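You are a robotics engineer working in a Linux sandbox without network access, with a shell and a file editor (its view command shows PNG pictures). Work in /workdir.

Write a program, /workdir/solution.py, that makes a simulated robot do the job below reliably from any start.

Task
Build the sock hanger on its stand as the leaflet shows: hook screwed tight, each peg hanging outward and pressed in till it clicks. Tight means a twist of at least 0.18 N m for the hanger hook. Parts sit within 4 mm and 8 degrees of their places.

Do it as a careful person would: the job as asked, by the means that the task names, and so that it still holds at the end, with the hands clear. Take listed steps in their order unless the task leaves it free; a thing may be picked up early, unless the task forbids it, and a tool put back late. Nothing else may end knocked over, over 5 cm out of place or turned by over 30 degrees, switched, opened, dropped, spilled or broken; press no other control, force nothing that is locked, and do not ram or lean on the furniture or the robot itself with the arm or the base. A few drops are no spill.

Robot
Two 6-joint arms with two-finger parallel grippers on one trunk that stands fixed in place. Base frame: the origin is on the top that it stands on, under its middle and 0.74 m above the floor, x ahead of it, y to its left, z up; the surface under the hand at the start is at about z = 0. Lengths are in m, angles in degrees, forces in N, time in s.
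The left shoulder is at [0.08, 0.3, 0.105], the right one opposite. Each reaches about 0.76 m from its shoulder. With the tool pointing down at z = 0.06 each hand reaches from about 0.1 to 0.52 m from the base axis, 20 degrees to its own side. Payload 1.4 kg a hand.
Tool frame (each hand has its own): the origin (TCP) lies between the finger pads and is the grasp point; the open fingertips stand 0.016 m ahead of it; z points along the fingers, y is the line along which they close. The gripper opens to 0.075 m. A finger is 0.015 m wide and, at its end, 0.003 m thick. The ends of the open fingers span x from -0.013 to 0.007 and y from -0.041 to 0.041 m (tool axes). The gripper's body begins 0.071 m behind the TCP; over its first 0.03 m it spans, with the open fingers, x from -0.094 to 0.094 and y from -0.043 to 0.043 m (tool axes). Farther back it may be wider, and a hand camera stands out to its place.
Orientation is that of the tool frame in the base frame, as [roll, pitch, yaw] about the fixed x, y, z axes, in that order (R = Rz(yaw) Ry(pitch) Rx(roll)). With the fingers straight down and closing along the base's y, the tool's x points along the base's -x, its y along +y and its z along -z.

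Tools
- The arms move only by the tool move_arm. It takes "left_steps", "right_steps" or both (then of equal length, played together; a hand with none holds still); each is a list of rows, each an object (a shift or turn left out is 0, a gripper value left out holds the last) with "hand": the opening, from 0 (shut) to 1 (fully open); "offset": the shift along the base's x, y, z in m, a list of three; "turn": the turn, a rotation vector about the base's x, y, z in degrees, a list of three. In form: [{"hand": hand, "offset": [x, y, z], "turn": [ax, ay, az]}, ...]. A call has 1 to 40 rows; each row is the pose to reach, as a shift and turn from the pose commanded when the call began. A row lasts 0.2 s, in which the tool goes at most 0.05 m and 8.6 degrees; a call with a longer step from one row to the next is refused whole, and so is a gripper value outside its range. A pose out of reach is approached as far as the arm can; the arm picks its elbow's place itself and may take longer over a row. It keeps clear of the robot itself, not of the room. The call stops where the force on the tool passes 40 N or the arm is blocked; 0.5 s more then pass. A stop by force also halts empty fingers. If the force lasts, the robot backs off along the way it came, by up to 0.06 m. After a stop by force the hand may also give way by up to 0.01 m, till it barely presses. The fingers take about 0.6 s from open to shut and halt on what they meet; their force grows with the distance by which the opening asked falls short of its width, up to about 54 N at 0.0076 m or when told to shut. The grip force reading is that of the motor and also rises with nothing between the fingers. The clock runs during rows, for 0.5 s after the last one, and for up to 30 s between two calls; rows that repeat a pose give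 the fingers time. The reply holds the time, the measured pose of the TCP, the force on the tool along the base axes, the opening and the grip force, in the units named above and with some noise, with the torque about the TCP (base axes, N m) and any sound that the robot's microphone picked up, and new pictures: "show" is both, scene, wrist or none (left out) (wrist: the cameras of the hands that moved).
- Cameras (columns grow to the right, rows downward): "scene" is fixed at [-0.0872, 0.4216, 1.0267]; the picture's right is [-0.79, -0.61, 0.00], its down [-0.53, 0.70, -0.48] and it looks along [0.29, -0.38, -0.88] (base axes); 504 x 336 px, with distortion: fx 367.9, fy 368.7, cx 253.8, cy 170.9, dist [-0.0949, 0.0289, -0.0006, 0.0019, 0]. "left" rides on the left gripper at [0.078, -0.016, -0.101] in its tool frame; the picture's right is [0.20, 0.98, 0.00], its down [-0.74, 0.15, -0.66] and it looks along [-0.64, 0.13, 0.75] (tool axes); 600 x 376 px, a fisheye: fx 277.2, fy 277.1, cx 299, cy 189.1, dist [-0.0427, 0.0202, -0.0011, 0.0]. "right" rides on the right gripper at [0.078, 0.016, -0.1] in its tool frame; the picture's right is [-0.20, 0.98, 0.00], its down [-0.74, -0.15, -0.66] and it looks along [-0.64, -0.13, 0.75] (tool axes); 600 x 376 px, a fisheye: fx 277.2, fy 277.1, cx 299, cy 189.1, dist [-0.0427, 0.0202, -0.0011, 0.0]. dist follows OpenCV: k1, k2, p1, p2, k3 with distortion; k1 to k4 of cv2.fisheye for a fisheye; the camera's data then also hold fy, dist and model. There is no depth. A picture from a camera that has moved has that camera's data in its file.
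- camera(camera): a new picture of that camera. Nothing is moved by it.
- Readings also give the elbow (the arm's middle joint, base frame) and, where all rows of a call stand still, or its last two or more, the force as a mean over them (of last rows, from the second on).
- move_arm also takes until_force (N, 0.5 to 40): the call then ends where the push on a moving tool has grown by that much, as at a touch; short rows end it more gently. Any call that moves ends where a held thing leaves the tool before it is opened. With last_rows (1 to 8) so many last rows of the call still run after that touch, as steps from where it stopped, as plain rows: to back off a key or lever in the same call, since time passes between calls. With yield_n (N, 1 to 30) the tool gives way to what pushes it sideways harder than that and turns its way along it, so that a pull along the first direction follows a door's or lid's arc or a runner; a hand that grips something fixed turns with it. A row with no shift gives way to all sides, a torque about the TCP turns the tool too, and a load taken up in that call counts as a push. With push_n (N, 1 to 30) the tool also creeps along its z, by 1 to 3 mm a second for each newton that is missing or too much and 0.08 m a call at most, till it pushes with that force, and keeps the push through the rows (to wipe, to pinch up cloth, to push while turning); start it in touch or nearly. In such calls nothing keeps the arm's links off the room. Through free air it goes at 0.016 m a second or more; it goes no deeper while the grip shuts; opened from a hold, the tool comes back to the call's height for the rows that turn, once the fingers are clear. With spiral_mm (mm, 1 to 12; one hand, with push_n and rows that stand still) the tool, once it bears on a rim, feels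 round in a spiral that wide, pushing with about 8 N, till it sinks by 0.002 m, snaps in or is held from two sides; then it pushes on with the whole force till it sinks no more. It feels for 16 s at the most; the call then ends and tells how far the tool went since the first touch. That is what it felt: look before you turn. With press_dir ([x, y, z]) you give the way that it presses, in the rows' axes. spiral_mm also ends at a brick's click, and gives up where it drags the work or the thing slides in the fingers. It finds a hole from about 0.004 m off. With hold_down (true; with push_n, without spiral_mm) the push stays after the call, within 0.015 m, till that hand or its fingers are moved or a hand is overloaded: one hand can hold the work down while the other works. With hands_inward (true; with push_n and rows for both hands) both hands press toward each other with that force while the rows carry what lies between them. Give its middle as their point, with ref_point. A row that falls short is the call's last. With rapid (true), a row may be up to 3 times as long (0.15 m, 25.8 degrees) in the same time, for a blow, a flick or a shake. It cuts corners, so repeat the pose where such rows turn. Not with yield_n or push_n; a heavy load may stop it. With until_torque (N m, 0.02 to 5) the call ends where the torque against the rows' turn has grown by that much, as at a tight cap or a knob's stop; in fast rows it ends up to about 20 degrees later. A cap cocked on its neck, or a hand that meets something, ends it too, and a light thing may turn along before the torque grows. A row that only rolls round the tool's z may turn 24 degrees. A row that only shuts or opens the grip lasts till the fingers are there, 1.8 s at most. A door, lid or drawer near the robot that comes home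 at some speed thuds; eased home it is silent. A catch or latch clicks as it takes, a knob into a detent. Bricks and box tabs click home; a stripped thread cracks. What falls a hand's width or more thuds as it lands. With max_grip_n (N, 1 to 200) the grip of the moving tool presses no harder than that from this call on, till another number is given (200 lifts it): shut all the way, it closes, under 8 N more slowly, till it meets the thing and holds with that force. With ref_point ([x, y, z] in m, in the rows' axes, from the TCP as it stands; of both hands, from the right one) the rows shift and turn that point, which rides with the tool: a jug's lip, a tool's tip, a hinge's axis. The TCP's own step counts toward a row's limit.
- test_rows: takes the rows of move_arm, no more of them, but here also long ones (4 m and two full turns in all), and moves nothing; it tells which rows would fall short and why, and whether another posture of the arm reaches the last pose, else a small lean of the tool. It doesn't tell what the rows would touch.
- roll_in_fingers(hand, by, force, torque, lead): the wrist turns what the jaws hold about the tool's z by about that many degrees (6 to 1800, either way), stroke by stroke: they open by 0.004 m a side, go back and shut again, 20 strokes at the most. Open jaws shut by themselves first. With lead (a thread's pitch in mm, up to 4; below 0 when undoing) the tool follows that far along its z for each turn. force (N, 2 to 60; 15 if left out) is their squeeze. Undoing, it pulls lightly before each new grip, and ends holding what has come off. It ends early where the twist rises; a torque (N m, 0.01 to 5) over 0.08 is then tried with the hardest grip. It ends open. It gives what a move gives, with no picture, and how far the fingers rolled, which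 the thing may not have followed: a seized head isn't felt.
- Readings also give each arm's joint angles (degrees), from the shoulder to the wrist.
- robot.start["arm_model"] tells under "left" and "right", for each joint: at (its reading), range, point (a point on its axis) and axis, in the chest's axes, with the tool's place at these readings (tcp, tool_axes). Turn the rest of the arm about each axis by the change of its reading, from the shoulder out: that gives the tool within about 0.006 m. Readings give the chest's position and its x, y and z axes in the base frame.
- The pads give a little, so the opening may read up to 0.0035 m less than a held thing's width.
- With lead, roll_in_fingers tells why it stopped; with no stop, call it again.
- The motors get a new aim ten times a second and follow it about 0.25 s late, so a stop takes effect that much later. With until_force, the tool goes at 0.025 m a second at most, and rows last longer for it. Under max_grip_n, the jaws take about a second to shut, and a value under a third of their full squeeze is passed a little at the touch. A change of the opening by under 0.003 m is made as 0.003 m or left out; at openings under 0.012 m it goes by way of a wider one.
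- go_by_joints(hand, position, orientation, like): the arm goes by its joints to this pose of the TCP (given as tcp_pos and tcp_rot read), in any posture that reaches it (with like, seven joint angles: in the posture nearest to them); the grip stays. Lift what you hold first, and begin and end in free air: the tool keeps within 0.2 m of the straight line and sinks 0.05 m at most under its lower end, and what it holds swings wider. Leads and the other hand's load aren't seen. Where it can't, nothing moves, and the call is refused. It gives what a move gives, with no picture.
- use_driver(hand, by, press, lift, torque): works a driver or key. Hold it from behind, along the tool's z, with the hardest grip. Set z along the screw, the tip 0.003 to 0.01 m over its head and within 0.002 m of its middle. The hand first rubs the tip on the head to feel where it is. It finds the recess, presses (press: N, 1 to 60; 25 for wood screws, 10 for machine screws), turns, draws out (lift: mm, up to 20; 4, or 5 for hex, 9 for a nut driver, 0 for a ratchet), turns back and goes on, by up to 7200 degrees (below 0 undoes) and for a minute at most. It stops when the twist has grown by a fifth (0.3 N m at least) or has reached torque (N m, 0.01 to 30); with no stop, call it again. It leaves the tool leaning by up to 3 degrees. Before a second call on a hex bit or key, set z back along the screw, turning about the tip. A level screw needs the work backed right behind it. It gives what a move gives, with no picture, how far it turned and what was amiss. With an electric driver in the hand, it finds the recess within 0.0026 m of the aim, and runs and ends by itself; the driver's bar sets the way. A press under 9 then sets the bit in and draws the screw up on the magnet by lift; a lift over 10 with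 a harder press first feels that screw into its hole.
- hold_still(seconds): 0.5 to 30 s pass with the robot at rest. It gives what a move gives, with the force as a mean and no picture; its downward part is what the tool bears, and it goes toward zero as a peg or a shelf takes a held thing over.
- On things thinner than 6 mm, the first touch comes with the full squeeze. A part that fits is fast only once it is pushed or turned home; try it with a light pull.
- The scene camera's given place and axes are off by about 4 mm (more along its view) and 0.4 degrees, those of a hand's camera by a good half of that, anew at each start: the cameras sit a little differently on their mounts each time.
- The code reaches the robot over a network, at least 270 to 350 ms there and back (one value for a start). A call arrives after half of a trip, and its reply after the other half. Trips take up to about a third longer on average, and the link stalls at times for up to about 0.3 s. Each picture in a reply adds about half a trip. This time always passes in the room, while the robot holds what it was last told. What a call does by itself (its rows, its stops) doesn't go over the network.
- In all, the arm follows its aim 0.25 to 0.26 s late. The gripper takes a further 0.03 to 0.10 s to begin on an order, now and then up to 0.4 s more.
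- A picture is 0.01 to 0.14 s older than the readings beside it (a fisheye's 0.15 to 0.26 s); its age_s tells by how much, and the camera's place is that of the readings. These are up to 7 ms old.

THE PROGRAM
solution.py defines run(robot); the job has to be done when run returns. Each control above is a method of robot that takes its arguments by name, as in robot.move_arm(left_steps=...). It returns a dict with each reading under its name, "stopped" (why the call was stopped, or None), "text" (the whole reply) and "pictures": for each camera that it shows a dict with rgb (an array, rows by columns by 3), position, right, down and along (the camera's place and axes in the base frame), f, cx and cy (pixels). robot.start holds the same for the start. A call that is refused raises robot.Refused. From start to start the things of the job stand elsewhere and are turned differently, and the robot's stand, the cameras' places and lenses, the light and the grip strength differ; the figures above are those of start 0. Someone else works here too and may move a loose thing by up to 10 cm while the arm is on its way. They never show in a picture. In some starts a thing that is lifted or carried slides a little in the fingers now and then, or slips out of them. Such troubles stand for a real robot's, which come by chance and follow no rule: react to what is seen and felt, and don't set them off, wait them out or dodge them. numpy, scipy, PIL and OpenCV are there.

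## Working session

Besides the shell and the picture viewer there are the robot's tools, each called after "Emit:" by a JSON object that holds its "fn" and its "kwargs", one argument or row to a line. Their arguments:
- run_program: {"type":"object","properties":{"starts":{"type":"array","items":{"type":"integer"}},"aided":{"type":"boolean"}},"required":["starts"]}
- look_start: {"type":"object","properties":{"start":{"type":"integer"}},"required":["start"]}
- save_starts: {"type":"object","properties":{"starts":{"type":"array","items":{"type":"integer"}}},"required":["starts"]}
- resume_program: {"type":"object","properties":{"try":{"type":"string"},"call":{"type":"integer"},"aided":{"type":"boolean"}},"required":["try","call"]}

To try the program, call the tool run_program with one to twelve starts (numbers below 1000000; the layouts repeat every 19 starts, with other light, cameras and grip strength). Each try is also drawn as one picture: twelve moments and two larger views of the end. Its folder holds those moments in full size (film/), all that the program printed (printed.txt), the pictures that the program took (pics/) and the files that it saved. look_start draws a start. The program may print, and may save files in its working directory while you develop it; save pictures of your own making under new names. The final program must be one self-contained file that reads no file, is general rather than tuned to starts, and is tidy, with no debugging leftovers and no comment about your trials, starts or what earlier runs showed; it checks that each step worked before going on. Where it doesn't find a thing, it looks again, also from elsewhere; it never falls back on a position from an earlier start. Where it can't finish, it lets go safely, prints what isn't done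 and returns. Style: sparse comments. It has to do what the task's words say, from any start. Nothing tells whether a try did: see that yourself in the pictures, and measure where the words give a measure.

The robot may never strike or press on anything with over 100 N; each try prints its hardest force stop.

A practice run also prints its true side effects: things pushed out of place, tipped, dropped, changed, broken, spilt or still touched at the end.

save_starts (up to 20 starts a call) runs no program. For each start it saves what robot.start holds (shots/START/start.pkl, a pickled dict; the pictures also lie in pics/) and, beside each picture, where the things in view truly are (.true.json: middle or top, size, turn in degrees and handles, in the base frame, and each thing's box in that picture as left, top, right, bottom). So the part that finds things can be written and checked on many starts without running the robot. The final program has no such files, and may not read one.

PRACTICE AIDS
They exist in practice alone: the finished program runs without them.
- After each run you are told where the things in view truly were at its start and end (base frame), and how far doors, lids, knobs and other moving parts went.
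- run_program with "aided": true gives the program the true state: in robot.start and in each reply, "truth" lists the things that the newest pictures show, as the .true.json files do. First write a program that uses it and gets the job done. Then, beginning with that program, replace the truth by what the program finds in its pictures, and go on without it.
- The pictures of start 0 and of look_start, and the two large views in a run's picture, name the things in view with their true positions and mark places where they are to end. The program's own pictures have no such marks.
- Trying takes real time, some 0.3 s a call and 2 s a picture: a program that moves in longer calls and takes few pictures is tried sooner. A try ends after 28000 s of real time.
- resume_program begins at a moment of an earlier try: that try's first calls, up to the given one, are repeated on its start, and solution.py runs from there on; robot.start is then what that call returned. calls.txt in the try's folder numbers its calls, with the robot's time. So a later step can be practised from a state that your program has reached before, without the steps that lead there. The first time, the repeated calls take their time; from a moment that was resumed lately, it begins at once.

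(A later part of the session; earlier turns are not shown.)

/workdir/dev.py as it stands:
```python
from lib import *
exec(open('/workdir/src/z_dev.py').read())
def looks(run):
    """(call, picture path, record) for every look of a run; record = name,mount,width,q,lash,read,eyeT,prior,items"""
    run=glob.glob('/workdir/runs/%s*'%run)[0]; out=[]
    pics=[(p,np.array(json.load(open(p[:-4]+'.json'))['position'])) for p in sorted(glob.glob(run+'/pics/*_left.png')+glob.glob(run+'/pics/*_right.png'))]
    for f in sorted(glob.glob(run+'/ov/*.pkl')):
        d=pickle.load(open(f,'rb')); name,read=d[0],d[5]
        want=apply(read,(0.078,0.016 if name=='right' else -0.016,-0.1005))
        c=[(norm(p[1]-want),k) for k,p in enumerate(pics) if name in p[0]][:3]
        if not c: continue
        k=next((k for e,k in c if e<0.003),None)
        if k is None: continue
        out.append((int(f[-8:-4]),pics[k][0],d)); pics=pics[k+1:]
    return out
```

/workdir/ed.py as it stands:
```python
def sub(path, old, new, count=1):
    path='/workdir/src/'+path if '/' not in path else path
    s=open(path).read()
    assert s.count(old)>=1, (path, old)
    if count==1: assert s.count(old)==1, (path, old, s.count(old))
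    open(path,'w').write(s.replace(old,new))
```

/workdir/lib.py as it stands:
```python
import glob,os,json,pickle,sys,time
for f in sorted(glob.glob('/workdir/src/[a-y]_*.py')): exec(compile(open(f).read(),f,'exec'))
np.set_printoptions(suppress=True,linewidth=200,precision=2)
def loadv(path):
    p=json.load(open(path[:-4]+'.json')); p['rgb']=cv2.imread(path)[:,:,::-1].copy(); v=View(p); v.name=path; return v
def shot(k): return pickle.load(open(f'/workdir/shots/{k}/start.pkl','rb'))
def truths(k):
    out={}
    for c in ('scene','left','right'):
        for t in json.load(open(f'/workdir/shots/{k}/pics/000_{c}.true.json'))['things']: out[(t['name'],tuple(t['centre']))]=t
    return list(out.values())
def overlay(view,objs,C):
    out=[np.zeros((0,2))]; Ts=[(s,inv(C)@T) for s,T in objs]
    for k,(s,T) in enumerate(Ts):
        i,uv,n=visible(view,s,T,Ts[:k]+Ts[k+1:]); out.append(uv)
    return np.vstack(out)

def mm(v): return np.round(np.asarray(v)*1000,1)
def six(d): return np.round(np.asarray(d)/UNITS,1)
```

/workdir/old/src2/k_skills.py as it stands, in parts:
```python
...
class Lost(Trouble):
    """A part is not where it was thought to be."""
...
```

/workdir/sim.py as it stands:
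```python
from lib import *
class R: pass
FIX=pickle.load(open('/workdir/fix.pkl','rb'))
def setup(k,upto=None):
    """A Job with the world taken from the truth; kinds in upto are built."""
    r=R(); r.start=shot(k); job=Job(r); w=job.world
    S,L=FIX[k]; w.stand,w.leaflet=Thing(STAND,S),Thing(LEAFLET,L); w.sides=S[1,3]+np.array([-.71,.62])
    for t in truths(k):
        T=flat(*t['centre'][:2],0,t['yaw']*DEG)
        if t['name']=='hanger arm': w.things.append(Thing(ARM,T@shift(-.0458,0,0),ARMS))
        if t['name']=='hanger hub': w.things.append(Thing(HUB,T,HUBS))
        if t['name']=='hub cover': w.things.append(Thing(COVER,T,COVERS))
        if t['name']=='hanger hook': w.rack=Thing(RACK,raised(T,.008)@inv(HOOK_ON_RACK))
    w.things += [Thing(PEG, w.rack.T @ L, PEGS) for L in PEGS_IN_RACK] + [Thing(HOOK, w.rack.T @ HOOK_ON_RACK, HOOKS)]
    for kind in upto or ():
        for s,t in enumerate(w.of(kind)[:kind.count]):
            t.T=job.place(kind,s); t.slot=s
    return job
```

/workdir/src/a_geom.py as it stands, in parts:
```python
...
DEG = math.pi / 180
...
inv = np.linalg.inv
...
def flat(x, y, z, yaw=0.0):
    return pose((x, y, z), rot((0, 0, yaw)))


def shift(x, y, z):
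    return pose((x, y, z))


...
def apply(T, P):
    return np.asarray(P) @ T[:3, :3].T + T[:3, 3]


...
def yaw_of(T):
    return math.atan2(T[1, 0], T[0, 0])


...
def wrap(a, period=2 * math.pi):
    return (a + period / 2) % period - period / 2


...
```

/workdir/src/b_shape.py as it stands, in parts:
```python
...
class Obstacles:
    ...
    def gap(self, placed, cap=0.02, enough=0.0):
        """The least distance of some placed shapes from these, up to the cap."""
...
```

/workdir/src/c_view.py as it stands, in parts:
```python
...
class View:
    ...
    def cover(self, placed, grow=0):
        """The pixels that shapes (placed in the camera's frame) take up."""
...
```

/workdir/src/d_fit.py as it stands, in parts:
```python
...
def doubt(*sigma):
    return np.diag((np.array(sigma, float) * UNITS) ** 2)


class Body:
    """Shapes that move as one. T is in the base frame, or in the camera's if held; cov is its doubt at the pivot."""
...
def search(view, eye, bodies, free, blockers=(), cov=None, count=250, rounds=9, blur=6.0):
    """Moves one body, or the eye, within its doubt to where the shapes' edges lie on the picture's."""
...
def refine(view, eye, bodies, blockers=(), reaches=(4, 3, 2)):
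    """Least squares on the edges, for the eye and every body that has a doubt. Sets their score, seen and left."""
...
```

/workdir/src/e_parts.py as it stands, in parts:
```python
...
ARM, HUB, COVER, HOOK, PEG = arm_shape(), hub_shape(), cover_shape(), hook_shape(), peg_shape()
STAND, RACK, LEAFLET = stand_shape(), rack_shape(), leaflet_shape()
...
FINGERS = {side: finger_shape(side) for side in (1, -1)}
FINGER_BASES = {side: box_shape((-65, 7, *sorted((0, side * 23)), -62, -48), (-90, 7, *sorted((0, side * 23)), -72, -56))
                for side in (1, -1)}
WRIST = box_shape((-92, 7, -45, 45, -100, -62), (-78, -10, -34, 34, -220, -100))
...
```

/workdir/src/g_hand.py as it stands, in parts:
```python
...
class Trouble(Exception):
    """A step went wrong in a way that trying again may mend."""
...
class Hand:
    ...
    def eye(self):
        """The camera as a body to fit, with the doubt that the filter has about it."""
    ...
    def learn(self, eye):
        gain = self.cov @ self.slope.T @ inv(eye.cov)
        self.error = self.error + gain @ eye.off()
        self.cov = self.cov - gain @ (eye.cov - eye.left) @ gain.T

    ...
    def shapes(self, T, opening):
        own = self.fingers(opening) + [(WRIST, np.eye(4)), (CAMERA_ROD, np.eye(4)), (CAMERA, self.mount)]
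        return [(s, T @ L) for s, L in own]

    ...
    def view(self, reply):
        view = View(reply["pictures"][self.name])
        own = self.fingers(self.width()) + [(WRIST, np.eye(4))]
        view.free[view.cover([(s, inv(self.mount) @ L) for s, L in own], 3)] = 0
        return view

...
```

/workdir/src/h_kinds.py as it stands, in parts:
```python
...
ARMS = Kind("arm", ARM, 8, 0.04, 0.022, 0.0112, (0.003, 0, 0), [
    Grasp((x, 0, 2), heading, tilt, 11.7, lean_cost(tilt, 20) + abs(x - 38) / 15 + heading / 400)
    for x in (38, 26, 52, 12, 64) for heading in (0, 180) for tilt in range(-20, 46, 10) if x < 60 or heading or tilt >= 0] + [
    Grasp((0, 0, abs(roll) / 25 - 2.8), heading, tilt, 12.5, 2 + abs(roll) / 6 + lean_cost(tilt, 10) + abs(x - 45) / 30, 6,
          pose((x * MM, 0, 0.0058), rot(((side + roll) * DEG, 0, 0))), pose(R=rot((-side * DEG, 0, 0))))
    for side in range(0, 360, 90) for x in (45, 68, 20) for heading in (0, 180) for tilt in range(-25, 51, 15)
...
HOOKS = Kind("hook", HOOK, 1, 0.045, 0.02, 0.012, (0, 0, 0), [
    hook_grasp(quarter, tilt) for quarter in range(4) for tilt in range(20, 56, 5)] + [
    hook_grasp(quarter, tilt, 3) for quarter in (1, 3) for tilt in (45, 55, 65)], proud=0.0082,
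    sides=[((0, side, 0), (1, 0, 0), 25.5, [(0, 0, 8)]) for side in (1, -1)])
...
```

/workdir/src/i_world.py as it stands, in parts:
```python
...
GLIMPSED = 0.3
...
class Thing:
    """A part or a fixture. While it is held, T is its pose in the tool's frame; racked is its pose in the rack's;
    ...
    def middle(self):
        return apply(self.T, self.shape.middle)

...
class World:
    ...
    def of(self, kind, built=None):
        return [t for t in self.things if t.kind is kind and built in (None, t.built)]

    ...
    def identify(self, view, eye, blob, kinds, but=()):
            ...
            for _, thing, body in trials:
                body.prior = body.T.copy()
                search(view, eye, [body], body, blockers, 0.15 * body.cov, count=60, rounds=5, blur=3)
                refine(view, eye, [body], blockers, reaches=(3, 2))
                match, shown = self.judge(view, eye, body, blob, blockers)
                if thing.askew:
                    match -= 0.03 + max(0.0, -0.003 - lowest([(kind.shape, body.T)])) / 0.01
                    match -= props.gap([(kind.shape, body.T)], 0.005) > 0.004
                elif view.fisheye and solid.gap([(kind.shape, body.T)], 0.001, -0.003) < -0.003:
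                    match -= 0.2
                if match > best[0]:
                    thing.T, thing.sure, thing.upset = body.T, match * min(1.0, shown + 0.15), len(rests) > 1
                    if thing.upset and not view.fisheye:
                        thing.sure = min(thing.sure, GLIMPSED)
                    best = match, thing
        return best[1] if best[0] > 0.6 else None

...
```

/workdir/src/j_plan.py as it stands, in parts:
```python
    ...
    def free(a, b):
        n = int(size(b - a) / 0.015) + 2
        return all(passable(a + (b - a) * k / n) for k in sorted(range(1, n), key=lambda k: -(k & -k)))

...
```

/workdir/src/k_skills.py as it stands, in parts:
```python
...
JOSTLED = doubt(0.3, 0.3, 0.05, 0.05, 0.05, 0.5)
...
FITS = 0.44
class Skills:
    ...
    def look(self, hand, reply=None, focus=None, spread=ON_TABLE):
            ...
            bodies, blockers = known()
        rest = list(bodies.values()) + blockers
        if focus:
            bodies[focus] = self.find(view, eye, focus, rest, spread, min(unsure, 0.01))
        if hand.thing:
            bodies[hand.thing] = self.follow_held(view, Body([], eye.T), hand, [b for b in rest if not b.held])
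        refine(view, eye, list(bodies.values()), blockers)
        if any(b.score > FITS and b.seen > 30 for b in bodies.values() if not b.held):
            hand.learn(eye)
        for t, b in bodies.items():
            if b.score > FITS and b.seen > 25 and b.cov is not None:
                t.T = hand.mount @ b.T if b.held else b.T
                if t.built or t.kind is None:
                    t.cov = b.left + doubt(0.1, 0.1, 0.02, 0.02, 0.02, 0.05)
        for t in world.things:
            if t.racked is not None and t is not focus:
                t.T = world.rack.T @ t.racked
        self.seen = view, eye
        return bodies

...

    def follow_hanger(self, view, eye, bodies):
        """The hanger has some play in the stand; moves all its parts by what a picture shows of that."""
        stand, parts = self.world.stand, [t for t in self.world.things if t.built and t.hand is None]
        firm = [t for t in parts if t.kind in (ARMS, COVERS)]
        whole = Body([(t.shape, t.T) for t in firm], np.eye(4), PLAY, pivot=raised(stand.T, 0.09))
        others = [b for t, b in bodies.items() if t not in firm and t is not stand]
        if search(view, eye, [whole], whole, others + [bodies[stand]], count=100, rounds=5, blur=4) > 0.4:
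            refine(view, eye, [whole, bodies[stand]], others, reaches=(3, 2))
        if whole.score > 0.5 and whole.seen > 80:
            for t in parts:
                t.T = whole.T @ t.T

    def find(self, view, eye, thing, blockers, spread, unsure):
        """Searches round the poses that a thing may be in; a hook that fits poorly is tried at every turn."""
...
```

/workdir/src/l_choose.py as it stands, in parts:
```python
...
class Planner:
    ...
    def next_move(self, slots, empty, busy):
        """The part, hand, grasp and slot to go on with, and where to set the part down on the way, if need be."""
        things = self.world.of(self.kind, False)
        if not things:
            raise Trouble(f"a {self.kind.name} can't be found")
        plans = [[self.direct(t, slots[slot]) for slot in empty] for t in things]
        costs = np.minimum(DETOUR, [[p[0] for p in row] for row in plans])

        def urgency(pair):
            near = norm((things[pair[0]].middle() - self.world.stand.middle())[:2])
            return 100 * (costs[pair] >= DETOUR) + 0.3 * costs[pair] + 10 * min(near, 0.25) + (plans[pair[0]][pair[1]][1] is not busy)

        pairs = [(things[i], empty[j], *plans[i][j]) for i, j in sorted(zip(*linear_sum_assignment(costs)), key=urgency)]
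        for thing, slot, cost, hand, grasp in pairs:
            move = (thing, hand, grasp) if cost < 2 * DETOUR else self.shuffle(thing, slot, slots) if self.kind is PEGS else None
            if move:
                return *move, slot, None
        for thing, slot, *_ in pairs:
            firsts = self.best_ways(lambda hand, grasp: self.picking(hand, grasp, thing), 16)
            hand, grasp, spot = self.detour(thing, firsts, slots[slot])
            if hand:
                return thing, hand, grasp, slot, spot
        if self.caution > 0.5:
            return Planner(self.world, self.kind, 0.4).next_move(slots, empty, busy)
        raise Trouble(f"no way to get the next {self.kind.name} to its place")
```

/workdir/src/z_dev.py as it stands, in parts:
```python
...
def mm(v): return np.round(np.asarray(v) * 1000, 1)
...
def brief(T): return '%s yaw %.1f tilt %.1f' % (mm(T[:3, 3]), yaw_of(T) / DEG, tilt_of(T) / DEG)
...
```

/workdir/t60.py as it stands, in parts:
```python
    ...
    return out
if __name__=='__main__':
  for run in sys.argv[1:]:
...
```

View /tmp/m1.png

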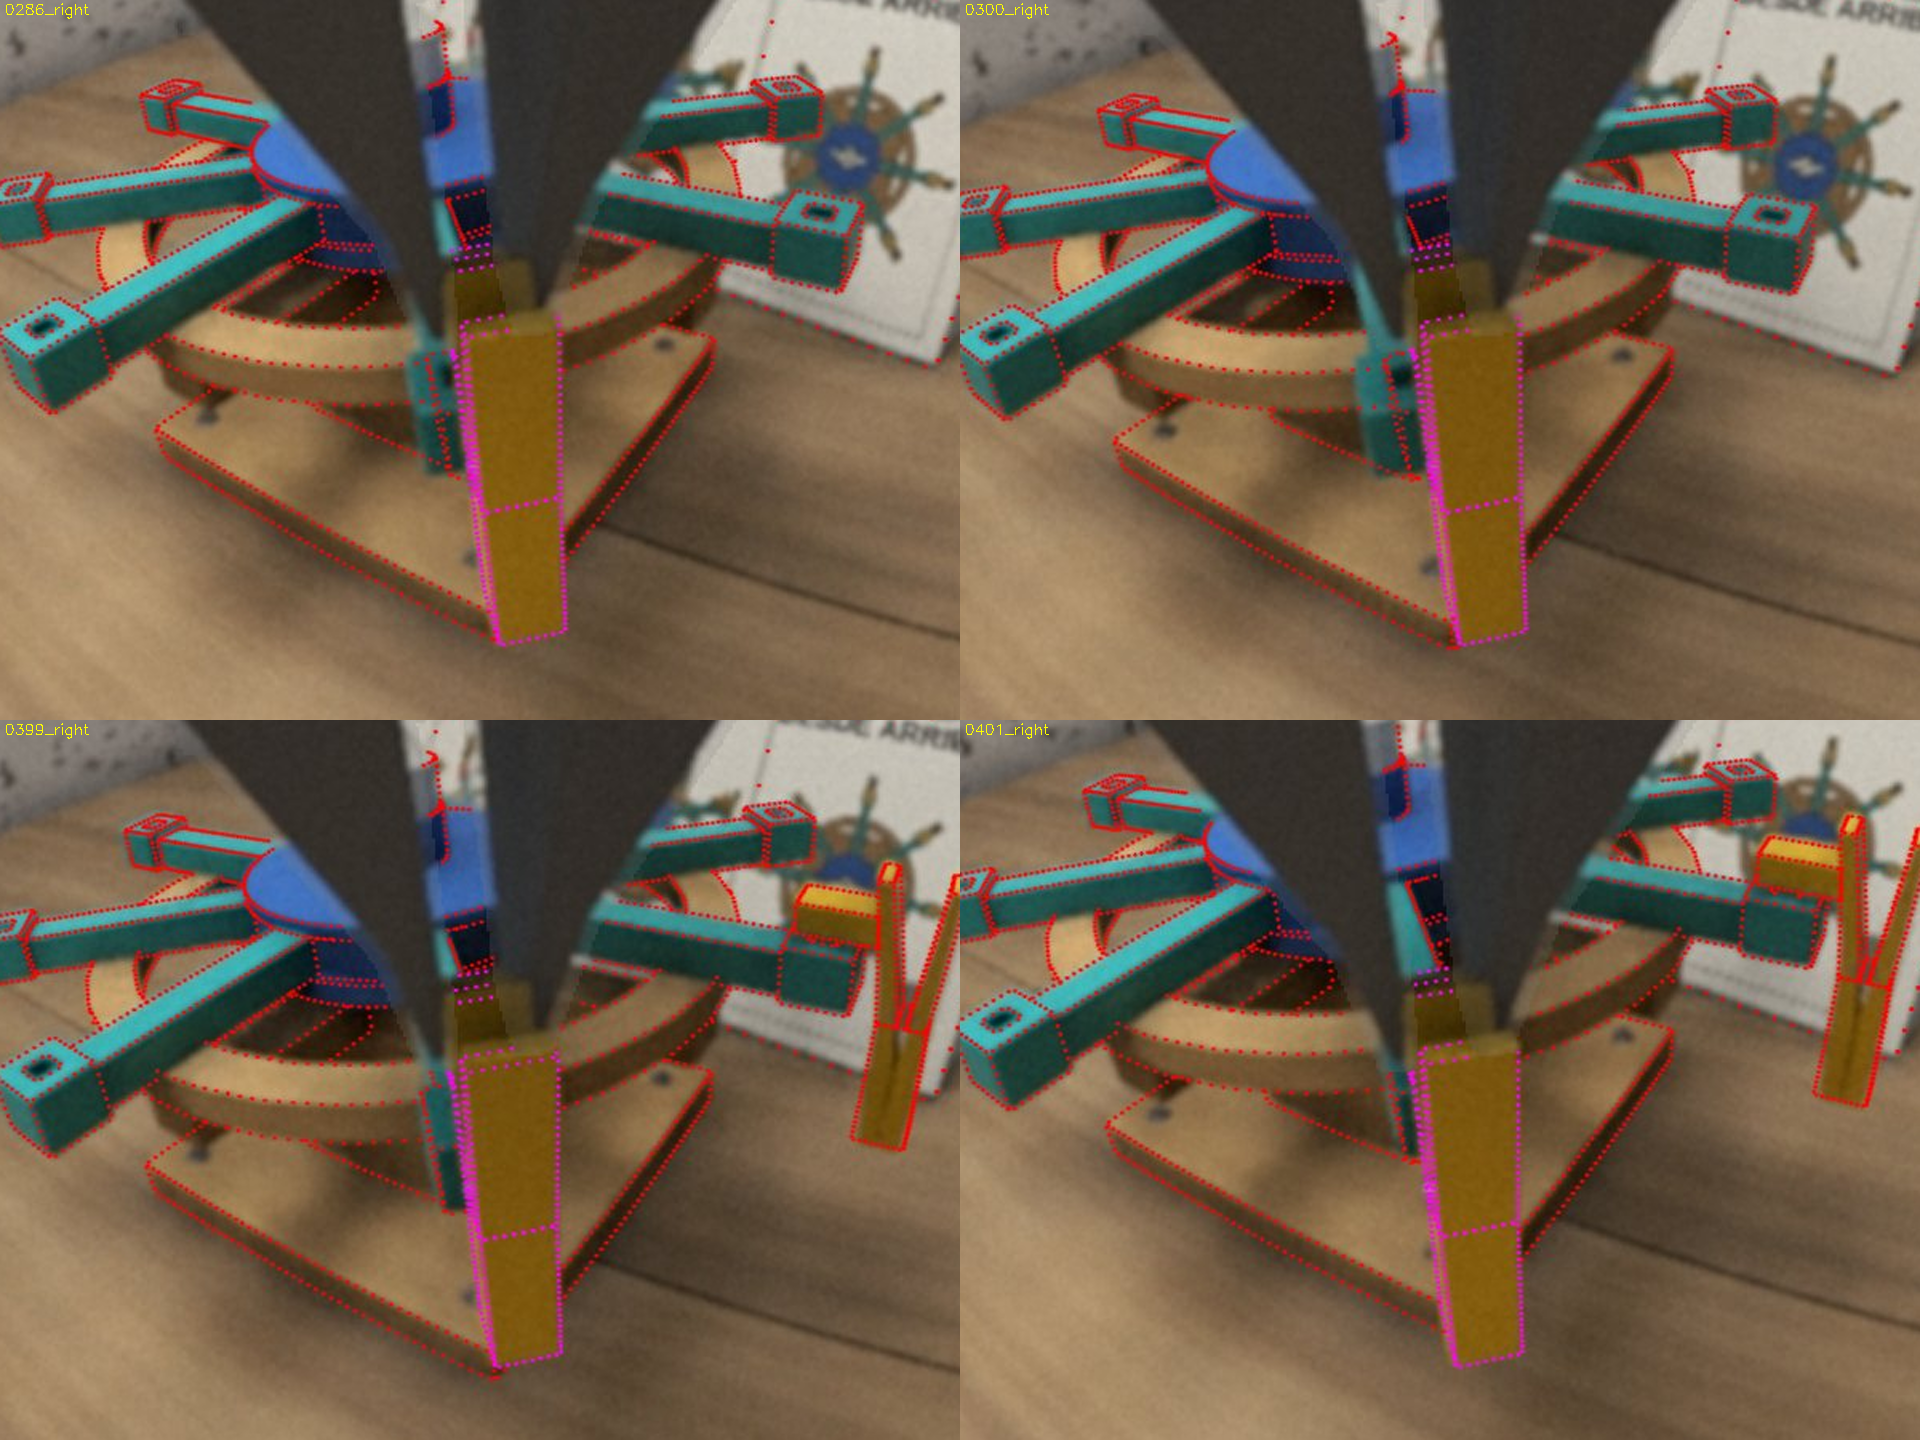

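```bash
cd /workdir && cat src/d_fit.py; cat > _e.py <<'EOF'
from ed import sub
sub('k_skills.py', '''            hand.learn(eye)
        for t, b in bodies.items():
''', '''            hand.learn(eye)
        for t in world.of(ARMS, True):
            if t in bodies and bodies[t].seen > 25 and bodies[t].score <= FITS:
                others = [b for b in list(bodies.values()) + blockers if b is not bodies[t]]
                bodies[t] = self.follow_arm(view, Body([], eye.T), t, others) or bodies[t]
        for t, b in bodies.items():
''')
sub('k_skills.py', '''    def follow_hanger(self, view, eye, bodies):
''', '''    def follow_arm(self, view, eye, arm, others):
        """An arm can swing a little round its pin. Returns its body if it clearly has."""
        swing = np.array([0, ARM.middle[0], 0, 0, 0, 1]) * 2.5 * DEG
        body = arm.body(np.outer(swing, swing) + JOSTLED)
        search(view, eye, [body], body, others, count=40, rounds=4, blur=4)
        refine(view, eye, [body], others, reaches=(3, 2))
        return body if body.score > 0.6 and body.seen > 25 else None

    def follow_hanger(self, view, eye, bodies):
''')
sub('i_world.py', '''                elif view.fisheye and solid.gap([(kind.shape, body.T)], 0.001, -0.003) < -0.003:
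                    match -= 0.2
''', '''                elif kind is HOOKS and shown < 0.3:  # a scrap of white is more likely paper or wall
                    match = 0.0
                elif view.fisheye and solid.gap([(kind.shape, body.T)], 0.001, -0.003) < -0.003:
                    match -= 0.2
''')
sub('l_choose.py', '''        raise Trouble(f"no way to get the next {self.kind.name} to its place")''', '''        for thing in things:
            if thing.sure <= GLIMPSED:
                raise Lost(thing, "was only glimpsed, where it can't be got at")
        raise Trouble(f"no way to get the next {self.kind.name} to its place")''')
EOF
python3 _e.py && python3 build.py exp/e6.py && python3 undef.py
```

```text
# ---------------------------------------------------------------- fitting shapes to pictures

RANDOM = np.random.default_rng(1)
UNITS = np.array([MM, MM, MM, DEG, DEG, DEG])


def doubt(*sigma):
    return np.diag((np.array(sigma, float) * UNITS) ** 2)


class Body:
    """Shapes that move as one. T is in the base frame, or in the camera's if held; cov is its doubt at the pivot."""

    def __init__(self, shapes, T, cov=None, held=False, pivot=np.eye(4), weight=1.0):
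        self.shapes = [(shapes, np.eye(4))] if isinstance(shapes, Shape) else list(shapes)
        self.T, self.prior, self.cov, self.pivot = T.copy(), T.copy(), cov, pivot
        self.held, self.weight = held, weight
        self.score, self.seen, self.left = 0.0, 0, cov

    def moved(self, d):
        return nudge(self.T @ self.pivot, d) @ inv(self.pivot)

    def off(self):
        return between(self.prior @ self.pivot, self.T @ self.pivot)

    def placed(self, eye):
        T = self.T if self.held else inv(eye.T) @ self.T
        return [(s, T @ L) for s, L in self.shapes]


def edge_points(view, eye, bodies, blockers=()):
    """For each body and each of its shapes the visible samples: points, directions, pixels, normals, shape."""
    placed = [b.placed(eye) for b in list(bodies) + list(blockers)]
    everything = [p for group in placed for p in group]
    out = []
    for body, group in zip(bodies, placed):
        parts = []
        for (shape, L), here in zip(body.shapes, group):
            i, uv, normal = visible(view, shape, here[1], [p for p in everything if p is not here])
            if len(i):
                parts.append((apply(L, shape.P[i]), shape.along[i] @ L[:3, :3].T, uv, normal, shape))
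        out.append(parts)
    return out


def batch_poses(D):
    T = np.tile(np.eye(4), (len(D), 1, 1))
    T[:, :3, :3], T[:, :3, 3] = Rotation.from_rotvec(D[:, 3:]).as_matrix(), D[:, :3]
    return T


def nearness(view, M, P, along, colour, width):
    """For each of the poses M (camera frame), how many of the samples lie on like edges of the picture."""
    Rt = M[:, :3, :3].transpose(0, 2, 1).astype(np.float32)
    X = P.astype(np.float32) @ Rt + M[:, None, :3, 3].astype(np.float32)
    uv = view.project(X)
    t = view.project(X + 1e-3 * along.astype(np.float32) @ Rt) - uv
    layer = np.rint(np.arctan2(t[..., 0], -t[..., 1]) * 8 / math.pi).astype(int) % 8
    u = np.clip(np.rint(uv[..., 0]), 0, view.w - 1).astype(int)
    v = np.clip(np.rint(uv[..., 1]), 0, view.h - 1).astype(int)
    d = view.edge_distance(colour)[layer * view.h + v, u]
    return np.where(view.free[v, u] > 0, 1 / (1 + (d / width) ** 2), 0.35).sum(1)


def search(view, eye, bodies, free, blockers=(), cov=None, count=250, rounds=9, blur=6.0):
    """Moves one body, or the eye, within its doubt to where the shapes' edges lie on the picture's."""
    cov = free.cov if cov is None else cov
    spread, stiff = np.linalg.cholesky(cov), inv(cov)
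    use = [b for b in bodies if b is free or (free is eye and not b.held)]
    rest = [b for b in bodies if b not in use] + list(blockers)
    score = 0.0
    for k in range(rounds):
        if k % 3 == 0:
            found = [(b, p) for b, parts in zip(use, edge_points(view, eye, use, rest)) for p in parts]
            total = sum(len(p[0]) for _, p in found)
            if total < 8:
                return 0.0
            stride = 1 + total // 260
            found = [(b, p[0][::stride], p[1][::stride], p[4].colour) for b, p in found]
        D = RANDOM.standard_normal((count * (3 if k == 0 else 1), 6)) @ spread.T
        D[0] = 0
        trial = free.T @ free.pivot @ batch_poses(D) @ inv(free.pivot)
        width = blur * (1.3 / blur) ** (k / (rounds - 1))
        gain, n = 0.0, 0
        for body, P, along, colour in found:
            M = inv(trial) @ body.T if free is eye else trial if body.held else inv(eye.T) @ trial
            gain, n = gain + body.weight * nearness(view, M, P, along, colour, width), n + body.weight * len(P)
        away = free.off() + D
        best = np.argsort(0.003 * ((away @ stiff) * away).sum(1) - gain / n)[:max(8, count // 20)]
        free.T, score = trial[best[0]], gain[best[0]] / n
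        E = D[best] - D[best[0]]
        spread = np.linalg.cholesky(0.55 * E.T @ E / len(E) + 0.2 * spread @ spread.T + 1e-14 * np.eye(6))
    return score


def refine(view, eye, bodies, blockers=(), reaches=(4, 3, 2)):
    """Least squares on the edges, for the eye and every body that has a doubt. Sets their score, seen and left."""
    free = [b for b in [eye] + list(bodies) if b.cov is not None]
    slot = {id(b): slice(6 * k, 6 * k + 6) for k, b in enumerate(free)}
    stiff = block_diag(*[inv(b.cov) for b in free])
    for reach in reaches:
        groups = []
        for body, parts in zip(bodies, edge_points(view, eye, bodies, blockers)):
            body.score, body.seen = 0.0, sum(len(p[0]) for p in parts)
            if parts:
                peaks = [view.edge_peaks(p[2], p[3], reach, p[4].colour) for p in parts]
                groups.append([body] + [np.vstack([p[j] for p in parts]) for j in (0, 2, 3)]
                              + [np.vstack([p[j] for p in peaks]) for j in (0, 1)])
        for width in np.geomspace(0.7 * reach, max(0.7, 0.25 * reach), 4):
            H, g = stiff, -stiff @ np.concatenate([b.off() for b in free])
            for body, P, uv0, normal, offset, strength in groups:
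                M = body.T if body.held else inv(eye.T) @ body.T
                X = apply(M, P)
                uv = view.project(X)
                r = offset - ((uv - uv0) * normal).sum(1)[:, None]
                w = strength / (1 + (r / width) ** 2) ** 2
                pick = np.argmax(w, axis=1)[:, None]
                r, w, s = (np.take_along_axis(a, pick, 1)[:, 0] for a in (r, w, strength))
                body.score = float(np.mean(np.minimum(1, 2.5 * s) / (1 + (r / 0.9) ** 4)))
                slope = np.stack([((view.project(X + e) - uv) * normal).sum(1) for e in 1e-6 * np.eye(3)], 1) / 1e-6
                J = np.zeros((len(X), len(stiff)))
                for b, F, sign in ((body, M @ body.pivot, 1), (eye, eye.pivot, -1)):
                    if b.cov is not None and not (b is eye and body.held):
                        local = slope @ F[:3, :3]
                        J[:, slot[id(b)]] = sign * np.c_[local, np.cross(apply(inv(F), X), local)]
                w = w * body.weight * np.minimum(1, (0.16 / norm(X, axis=1)) ** 2)
                H, g = H + J.T @ (J * w[:, None]), g + J.T @ (w * r)
            step = np.linalg.solve(H, g)
            for b in free:
                b.T = b.moved(step[slot[id(b)]])
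    cov = inv(H)
    for b in free:
        b.left = cov[slot[id(b)], slot[id(b)]]
    return sum(b.score * b.seen for b in bodies) / max(sum(b.seen for b in bodies), 1)
2682 lines
undefined set()
unknown attrs set()
unused {'truth', 'CK', 'state'}
```

```bash
cd /workdir && cat > t66.py <<'EOF'
from dev import *
SH={'stand':STAND,'leaf':LEAFLET,'rack':RACK,'hub':HUB,'arm':ARM,'cover':COVER,'hook':HOOK,'peg':PEG}
S=object.__new__(Skills)
def scene(p,d):
    name,mount,w,q,lash,read,E,P,bs=d
    view=loadv(p); own=[(shapes[side], shift(0, side * w / 2, 0)) for shapes in (FINGERS, FINGER_BASES) for side in (1, -1)]+[(WRIST,np.eye(4))]
    view.free[view.cover([(s, inv(mount) @ L) for s, L in own], 3)] = 0
    return view,Body([],E),[Body(SH[b[0]],b[1],held=b[2]) for b in bs],bs
if __name__=='__main__':
  for n,p,d in looks('034_start9154'):
    if n not in (213,220,228,274,281,290,297,305): continue
    view,eye,B,bs=scene(p,d); k=[b[0] for b in bs].index('hook')
    for dy in ((0,) if n>280 else (0,35,90,-140)):
        t=Thing(HOOK,bs[k][1]@flat(0,0,0,dy*DEG),HOOKS); t0=time.time(); others=B[:k]+B[k+1:]
        b=S.find(view,eye,t,others,doubt(1,1,1,1.5,1.5,2),0.001); refine(view,eye,[b],others)
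        print(n,dy,'was',brief(bs[k][1]),'%.2f'%bs[k][3],'->',brief(b.T),'%.2f/%d'%(b.score,b.seen),'%.1fs'%(time.time()-t0))
EOF
cat > t67.py <<'EOF'
from t66 import *
for run in sys.argv[1:]:
  trig=0; L=looks(run); t0=time.time()
  for n,p,d in L:
    bs=d[8]; ks=[k for k,b in enumerate(bs) if b[0]=='arm' and b[5] and b[4]>25 and b[3]<=FITS]
    if not ks: continue
    view,eye,B,bs=scene(p,d)
    for k in ks:
        trig+=1; t=Thing(ARM,bs[k][1],ARMS); b=S.follow_arm(view,eye,t,B[:k]+B[k+1:])
        if b:
            st=[x for x in bs if x[0]=='hub' or x[0]=='stand'][0][1]
            print(run,n,'arm yaw %.0f'%(yaw_of(t.T)/DEG),'%.2f/%d -> %.2f/%d'%(bs[k][3],bs[k][4],b.score,b.seen),'yaw %.1f -> %.1f'%(wrap(yaw_of(t.T),45*DEG)/DEG,wrap(yaw_of(b.T),45*DEG)/DEG),'head moved',mm(apply(inv(t.T)@b.T,(0.0905,0,0))-(0.0905,0,0)))
  print(run,'looks',len(L),'triggers',trig,'%.0fs'%(time.time()-t0))
EOF
(python3 t66.py > /tmp/o66.txt 2>&1; python3 t67.py 033_start6335 032_start4756 >> /tmp/o66.txt 2>&1) & python3 t67.py 034_start5201 033_start7934 034_start9154 2>&1 | tail -90; wait; cat /tmp/o66.txt
```

```text
034_start5201 284 arm yaw -135 0.21/49 -> 0.61/45 yaw 0.4 -> -2.2 head moved [-0.1 -4.1  0.1]
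034_start5201 286 arm yaw -134 0.24/50 -> 0.66/43 yaw 0.7 -> -1.9 head moved [-0.1 -3.9  0.1]
034_start5201 287 arm yaw -134 0.36/47 -> 0.66/43 yaw 0.6 -> -2.0 head moved [-0.  -3.8  0.1]
034_start5201 288 arm yaw -133 0.22/53 -> 0.63/40 yaw 1.6 -> -1.4 head moved [-0.1 -5.   0.1]
034_start5201 293 arm yaw -134 0.24/54 -> 0.62/49 yaw 0.6 -> -2.3 head moved [-0.2 -4.6  0.1]
034_start5201 294 arm yaw -134 0.22/49 -> 0.65/47 yaw 1.2 -> -2.5 head moved [-0.2 -5.8  0.1]
034_start5201 300 arm yaw -134 0.22/46 -> 0.62/44 yaw 1.3 -> -2.6 head moved [-0.2 -6.   0.1]
034_start5201 307 arm yaw -134 0.14/49 -> 0.60/52 yaw 1.1 -> -2.6 head moved [-0.2 -5.9  0.1]
034_start5201 308 arm yaw -133 0.20/55 -> 0.63/48 yaw 2.5 -> -2.1 head moved [-0.2 -7.3  0.1]
034_start5201 316 arm yaw -134 0.14/48 -> 0.66/50 yaw 1.2 -> -2.4 head moved [-0.3 -5.9  0.1]
034_start5201 317 arm yaw -133 0.29/49 -> 0.68/43 yaw 2.0 -> -2.0 head moved [-0.2 -6.5  0.1]
034_start5201 327 arm yaw -134 0.17/47 -> 0.64/51 yaw 1.3 -> -2.4 head moved [-0.2 -6.1  0.1]
034_start5201 330 arm yaw -134 0.22/48 -> 0.64/51 yaw 1.2 -> -2.3 head moved [-0.2 -5.7  0.1]
034_start5201 332 arm yaw -134 0.17/49 -> 0.61/51 yaw 1.4 -> -2.4 head moved [-0.3 -6.   0.1]
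034_start5201 337 arm yaw -134 0.22/50 -> 0.69/52 yaw 1.3 -> -2.3 head moved [-0.2 -5.8  0.1]
034_start5201 339 arm yaw -132 0.18/53 -> 0.63/46 yaw 3.2 -> -1.4 head moved [-0.2 -7.1  0.2]
034_start5201 343 arm yaw -133 0.20/49 -> 0.70/51 yaw 2.2 -> -1.4 head moved [-0.2 -5.7  0.1]
034_start5201 344 arm yaw -133 0.18/47 -> 0.66/50 yaw 2.5 -> -1.2 head moved [-0.2 -5.9  0.1]
034_start5201 345 arm yaw -133 0.26/51 -> 0.60/47 yaw 2.4 -> -1.1 head moved [-0.1 -5.5  0.1]
034_start5201 350 arm yaw -132 0.14/46 -> 0.68/45 yaw 2.7 -> -1.1 head moved [-0.2 -6.   0.1]
034_start5201 352 arm yaw -133 0.20/48 -> 0.66/51 yaw 2.2 -> -1.6 head moved [-0.2 -5.9  0.1]
034_start5201 356 arm yaw -133 0.15/49 -> 0.64/47 yaw 2.1 -> -1.6 head moved [-0.2 -5.8  0.1]
034_start5201 357 arm yaw -133 0.15/49 -> 0.61/50 yaw 2.1 -> -1.6 head moved [-0.2 -5.9  0.1]
034_start5201 360 arm yaw -132 0.20/46 -> 0.69/45 yaw 3.1 -> -0.6 head moved [-0.2 -5.8  0.1]
034_start5201 362 arm yaw -132 0.11/47 -> 0.69/47 yaw 3.1 -> -0.8 head moved [-0.3 -6.   0.1]
034_start5201 363 arm yaw -132 0.20/45 -> 0.70/48 yaw 2.9 -> -0.8 head moved [-0.2 -5.9  0.1]
034_start5201 364 arm yaw -133 0.23/51 -> 0.61/51 yaw 2.4 -> -1.5 head moved [-0.2 -6.1  0.1]
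034_start5201 366 arm yaw -133 0.25/54 -> 0.61/52 yaw 2.1 -> -1.6 head moved [-0.3 -5.8  0.1]
034_start5201 370 arm yaw -133 0.14/47 -> 0.60/49 yaw 2.2 -> -1.4 head moved [-0.2 -5.9  0.1]
034_start5201 371 arm yaw -133 0.18/47 -> 0.64/49 yaw 2.3 -> -1.3 head moved [-0.2 -5.7  0.1]
034_start5201 372 arm yaw -131 0.22/55 -> 0.62/45 yaw 3.9 -> -0.5 head moved [-0.2 -6.8  0.1]
034_start5201 417 arm yaw 135 0.15/31 -> 0.77/28 yaw -0.3 -> 2.5 head moved [-0.   4.5  0.3]
034_start5201 422 arm yaw 134 0.35/44 -> 0.89/42 yaw -0.6 -> 1.6 head moved [-0.   3.5  0.2]
034_start5201 looks 275 triggers 82 6s
033_start7934 looks 221 triggers 9 1s
034_start9154 looks 118 triggers 1 0s
213 0 was [381.2  71.9 128.2] yaw -86.6 tilt 1.3 0.64 -> [381.3  71.9 128.2] yaw -87.0 tilt 1.3 0.64/185 0.1s
213 35 was [381.2  71.9 128.2] yaw -86.6 tilt 1.3 0.64 -> [381.2  71.9 128.3] yaw -90.6 tilt 1.5 0.65/185 2.4s
213 90 was [381.2  71.9 128.2] yaw -86.6 tilt 1.3 0.64 -> [381.3  71.9 128.2] yaw -86.8 tilt 1.2 0.65/185 2.4s
213 -140 was [381.2  71.9 128.2] yaw -86.6 tilt 1.3 0.64 -> [381.3  71.9 128.2] yaw -86.7 tilt 1.3 0.64/185 2.4s
220 0 was [380.9  72.3 127.7] yaw 91.1 tilt 0.8 0.75 -> [380.9  72.1 128. ] yaw 91.0 tilt 1.4 0.75/149 0.1s
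220 35 was [380.9  72.3 127.7] yaw 91.1 tilt 0.8 0.75 -> [380.9  72.  128.1] yaw 90.9 tilt 1.5 0.76/149 2.4s
220 90 was [380.9  72.3 127.7] yaw 91.1 tilt 0.8 0.75 -> [380.9  72.  128.1] yaw 91.0 tilt 1.4 0.76/149 2.4s
220 -140 was [380.9  72.3 127.7] yaw 91.1 tilt 0.8 0.75 -> [380.9  72.  128. ] yaw 91.0 tilt 1.4 0.77/149 2.3s
228 0 was [381.4  72.2 126.5] yaw -178.6 tilt 1.3 0.59 -> [381.4  72.4 126.5] yaw -178.6 tilt 1.8 0.58/185 0.1s
228 35 was [381.4  72.2 126.5] yaw -178.6 tilt 1.3 0.59 -> [381.3  72.  126.6] yaw -4.6 tilt 1.3 0.61/185 2.3s
228 90 was [381.4  72.2 126.5] yaw -178.6 tilt 1.3 0.59 -> [381.2  72.1 126.6] yaw -8.5 tilt 1.5 0.60/185 2.4s
228 -140 was [381.4  72.2 126.5] yaw -178.6 tilt 1.3 0.59 -> [381.4  72.3 126.6] yaw 1.2 tilt 1.9 0.60/185 2.4s
274 0 was [381.2  71.5 121. ] yaw -0.0 tilt 1.0 0.59 -> [381.2  71.7 121. ] yaw -3.0 tilt 1.3 0.59/170 0.1s
274 35 was [381.2  71.5 121. ] yaw -0.0 tilt 1.0 0.59 -> [381.5  72.3 120.8] yaw -176.8 tilt 2.0 0.61/168 2.4s
274 90 was [381.2  71.5 121. ] yaw -0.0 tilt 1.0 0.59 -> [381.4  72.5 120.9] yaw -173.4 tilt 2.6 0.61/168 2.4s
274 -140 was [381.2  71.5 121. ] yaw -0.0 tilt 1.0 0.59 -> [381.3  72.3 120.8] yaw 179.0 tilt 1.9 0.62/167 2.4s
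281 0 was [381.5  72.9 120.1] yaw -93.8 tilt 0.3 0.39 -> [381.2  71.7 121. ] yaw -4.7 tilt 0.8 0.64/188 2.4s
290 0 was [381.7  71.6 120.2] yaw -108.6 tilt 0.9 0.36 -> [381.6  71.7 120.5] yaw -2.5 tilt 0.1 0.82/108 2.3s
297 0 was [379.9  72.2 122.3] yaw -108.3 tilt 2.8 0.41 -> [380.7  71.7 122. ] yaw -2.8 tilt 2.5 0.77/149 2.4s
305 0 was [381.1  71.8 121.3] yaw -108.3 tilt 1.7 0.38 -> [381.3  71.8 121.3] yaw -2.4 tilt 1.6 0.84/149 2.3s
033_start6335 209 arm yaw 1 0.38/95 -> 0.60/90 yaw 0.6 -> -0.6 head moved [ 0. -2. -0.]
033_start6335 looks 200 triggers 11 1s
032_start4756 looks 248 triggers 20 1s
```

```bash
cd /workdir && ls && (timeout 300 python3 mock.py 6 2>&1 | grep -E "RESULT|Setback|Error|Traceback|built|Not done")
```

```text
_e.py
ba.py
ba0.pkl
ba1.pkl
ba2.pkl
ba2.py
build.py
dev.py
ed.py
err0.pkl
exp
fix.pkl
geo.py
kin.py
lg.sh
lib.py
m.png
mock.py
models.py
mont.py
o1.txt
o2.txt
old
pegs.py
pegs2.py
pick.py
pics
runs
shots
sim.py
solution.py
spheres.npy
src
start0
t1.py
t10.py
t11.py
t12.py
t13.py
t14.py
t15.py
t16.py
t17.py
t18.py
t19.py
t2.py
t20.py
t21.py
t22.py
t23.py
t24.py
t25.py
t26.py
t27.py
t28.py
t29.py
t3.py
t30.py
t31.py
t32.py
t33.py
t34.py
t35.py
t36.py
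t37.py
t38.py
t39.py
t4.py
t40.py
t41.py
t42.py
t43.py
t44.py
t45.py
t46.py
t47.py
t48.py
t49.py
t5.py
t50.py
t51.py
t52.py
t53.py
t54.py
t55.py
t56.py
t57.py
t58.py
t59.py
t6.py
t60.py
t61.py
t62.py
t63.py
t64.py
t65.py
t66.py
t67.py
t7.py
t8.py
t9.py
undef.py
v
zoom.py
Setback: the hook does not get tight.
Setback: the hook does not get tight.
Setback: the hook does not get tight.
Setback: the hook does not get tight.
Setback: the hook does not get tight.
Setback: the hook does not get tight.
Setback: the hook does not get tight.
Setback: the hook does not get tight.
Setback: the hook does not get tight.
RESULT 6 ['tightening the hook', 'placing 8 peg(s)', 'pressing 8 peg(s) in', 'straightening the hanger'] 2189 calls 2867.3 s 30
```

```bash
cd /workdir && wc -l src/*.py && diff -r old/src13 src | grep -v "^Only" | head -300
```

```text
   104 src/a_geom.py
   160 src/b_shape.py
   176 src/c_view.py
   136 src/d_fit.py
   128 src/e_parts.py
    97 src/f_chain.py
   277 src/g_hand.py
    90 src/h_kinds.py
   250 src/i_world.py
   114 src/j_plan.py
   290 src/k_skills.py
   166 src/l_choose.py
   241 src/m_job.py
   219 src/n_fasten.py
    98 src/o_run.py
    84 src/z_dev.py
  2630 total
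diff -r old/src13/g_hand.py src/g_hand.py
187a188,190
>     def holds(self, grasp):
>         return abs(self.opening - grasp.width + 0.001) <= 0.003
> 
diff -r old/src13/i_world.py src/i_world.py
208a209,210
>                 elif kind is HOOKS and shown < 0.3:  # a scrap of white is more likely paper or wall
>                     match = 0.0
diff -r old/src13/k_skills.py src/k_skills.py
64a65,68
>         for t in world.of(ARMS, True):
>             if t in bodies and bodies[t].seen > 25 and bodies[t].score <= FITS:
>                 others = [b for b in list(bodies.values()) + blockers if b is not bodies[t]]
>                 bodies[t] = self.follow_arm(view, Body([], eye.T), t, others) or bodies[t]
91a96,103
>     def follow_arm(self, view, eye, arm, others):
>         """An arm can swing a little round its pin. Returns its body if it clearly has."""
>         swing = np.array([0, ARM.middle[0], 0, 0, 0, 1]) * 2.5 * DEG
>         body = arm.body(np.outer(swing, swing) + JOSTLED)
>         search(view, eye, [body], body, others, count=40, rounds=4, blur=4)
>         refine(view, eye, [body], others, reaches=(3, 2))
>         return body if body.score > 0.6 and body.seen > 25 else None
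> 
105,107c117,120
<         """Searches round the poses that a thing may be in."""
<         found, cov = [], spread + doubt(*[400 * unsure] * 3, *[100 * unsure] * 3)
<         for T in [thing.T] + thing.others + thing.lookalikes():
---
>         """Searches round the poses that a thing may be in; a hook that fits poorly is tried at every turn."""
>         cov = spread + doubt(*[400 * unsure] * 3, *[100 * unsure] * 3)
> 
>         def fitted(T):
114c127,131
<             found.append((trial.score - 0.012 * len(found[:1]) - 3 / (trial.seen + 1), body))
---
>             return trial.score - 0.012 * (T is not thing.T) - 3 / (trial.seen + 1), body
> 
>         found = [fitted(T) for T in [thing.T] + thing.others + thing.lookalikes()]
>         if thing.kind is HOOKS and found[0][0] < 0.53:
>             found += [fitted(thing.T @ flat(0, 0, 0, turn * DEG)) for turn in range(10, 360, 10)]
248c265
<             if abs(hand.opening - grasp.width + 0.001) > 0.003:
---
>             if not hand.holds(grasp):
diff -r old/src13/l_choose.py src/l_choose.py
162a163,165
>         for thing in things:
>             if thing.sure <= GLIMPSED:
>                 raise Lost(thing, "was only glimpsed, where it can't be got at")
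diff -r old/src13/n_fasten.py src/n_fasten.py
53,61c53,63
<         heading = high - (high - yaw_of(hook.T)) % QUARTER
<         grasp = WRENCH[round((heading - yaw_of(hook.T)) / QUARTER) % 4]
<         T, centre = upright(hook.T) @ grasp.T, hook.T[:3, 3]
<         if near:
<             turn = wrap(heading - heading_of(hand.T))
<             reply = hand.sweep(swung(T, centre, -turn), centre, turn, opening=STROKE, picture=check)
<         else:
<             reply = self.travel(hand, T, STROKE, check)
<         if check:
---
>         for _ in range(3):
>             heading = high - (high - yaw_of(hook.T)) % QUARTER
>             grasp = WRENCH[round((heading - yaw_of(hook.T)) / QUARTER) % 4]
>             T, centre = upright(hook.T) @ grasp.T, hook.T[:3, 3]
>             if near:
>                 turn = wrap(heading - heading_of(hand.T))
>                 reply = hand.sweep(swung(T, centre, -turn), centre, turn, opening=STROKE, picture=check)
>             else:
>                 reply = self.travel(hand, T, STROKE, check)
>             if not check:
>                 return T, grasp
63,65c65,69
<             T = upright(hook.T) @ grasp.T
<             hand.settle(T, (1.2, 1.2, 3), tries=2)
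<         return T, grasp
---
>             T, near = upright(hook.T) @ grasp.T, True
>             if abs(wrap(heading_of(T) - heading)) < 12 * DEG:
>                 hand.settle(T, (1.2, 1.2, 3), tries=2)
>                 return T, grasp
>         raise Trouble("it can't be seen how the hook is turned")
71c75
<         while firm < 2 and angle > wrap(low - heading_of(T)) and hand.opening < grasp.width + 0.004:
---
>         while firm < 2 and angle > wrap(low - heading_of(T)) and hand.holds(grasp):
84c88
<             low, stiff = high - 100 * DEG, False
---
>             low, smooth = high - 100 * DEG, True
86c90
<                 T, grasp = self.straddle(hand, high, stroke > 0, stiff or stroke % 3 == 0)
---
>                 T, grasp = self.straddle(hand, high, stroke > 0, not smooth or stroke % 3 == 0)
89,90c93,94
<                 stiff = bool(reply["stopped"]) or hand.torque[2] > 0.3
<                 tight = stiff and self.tighten(hand, T, grasp, low)
---
>                 smooth = not reply["stopped"] and hand.torque[2] < 0.3 and hand.holds(grasp)
>                 tight = not smooth and self.tighten(hand, T, grasp, low)
```

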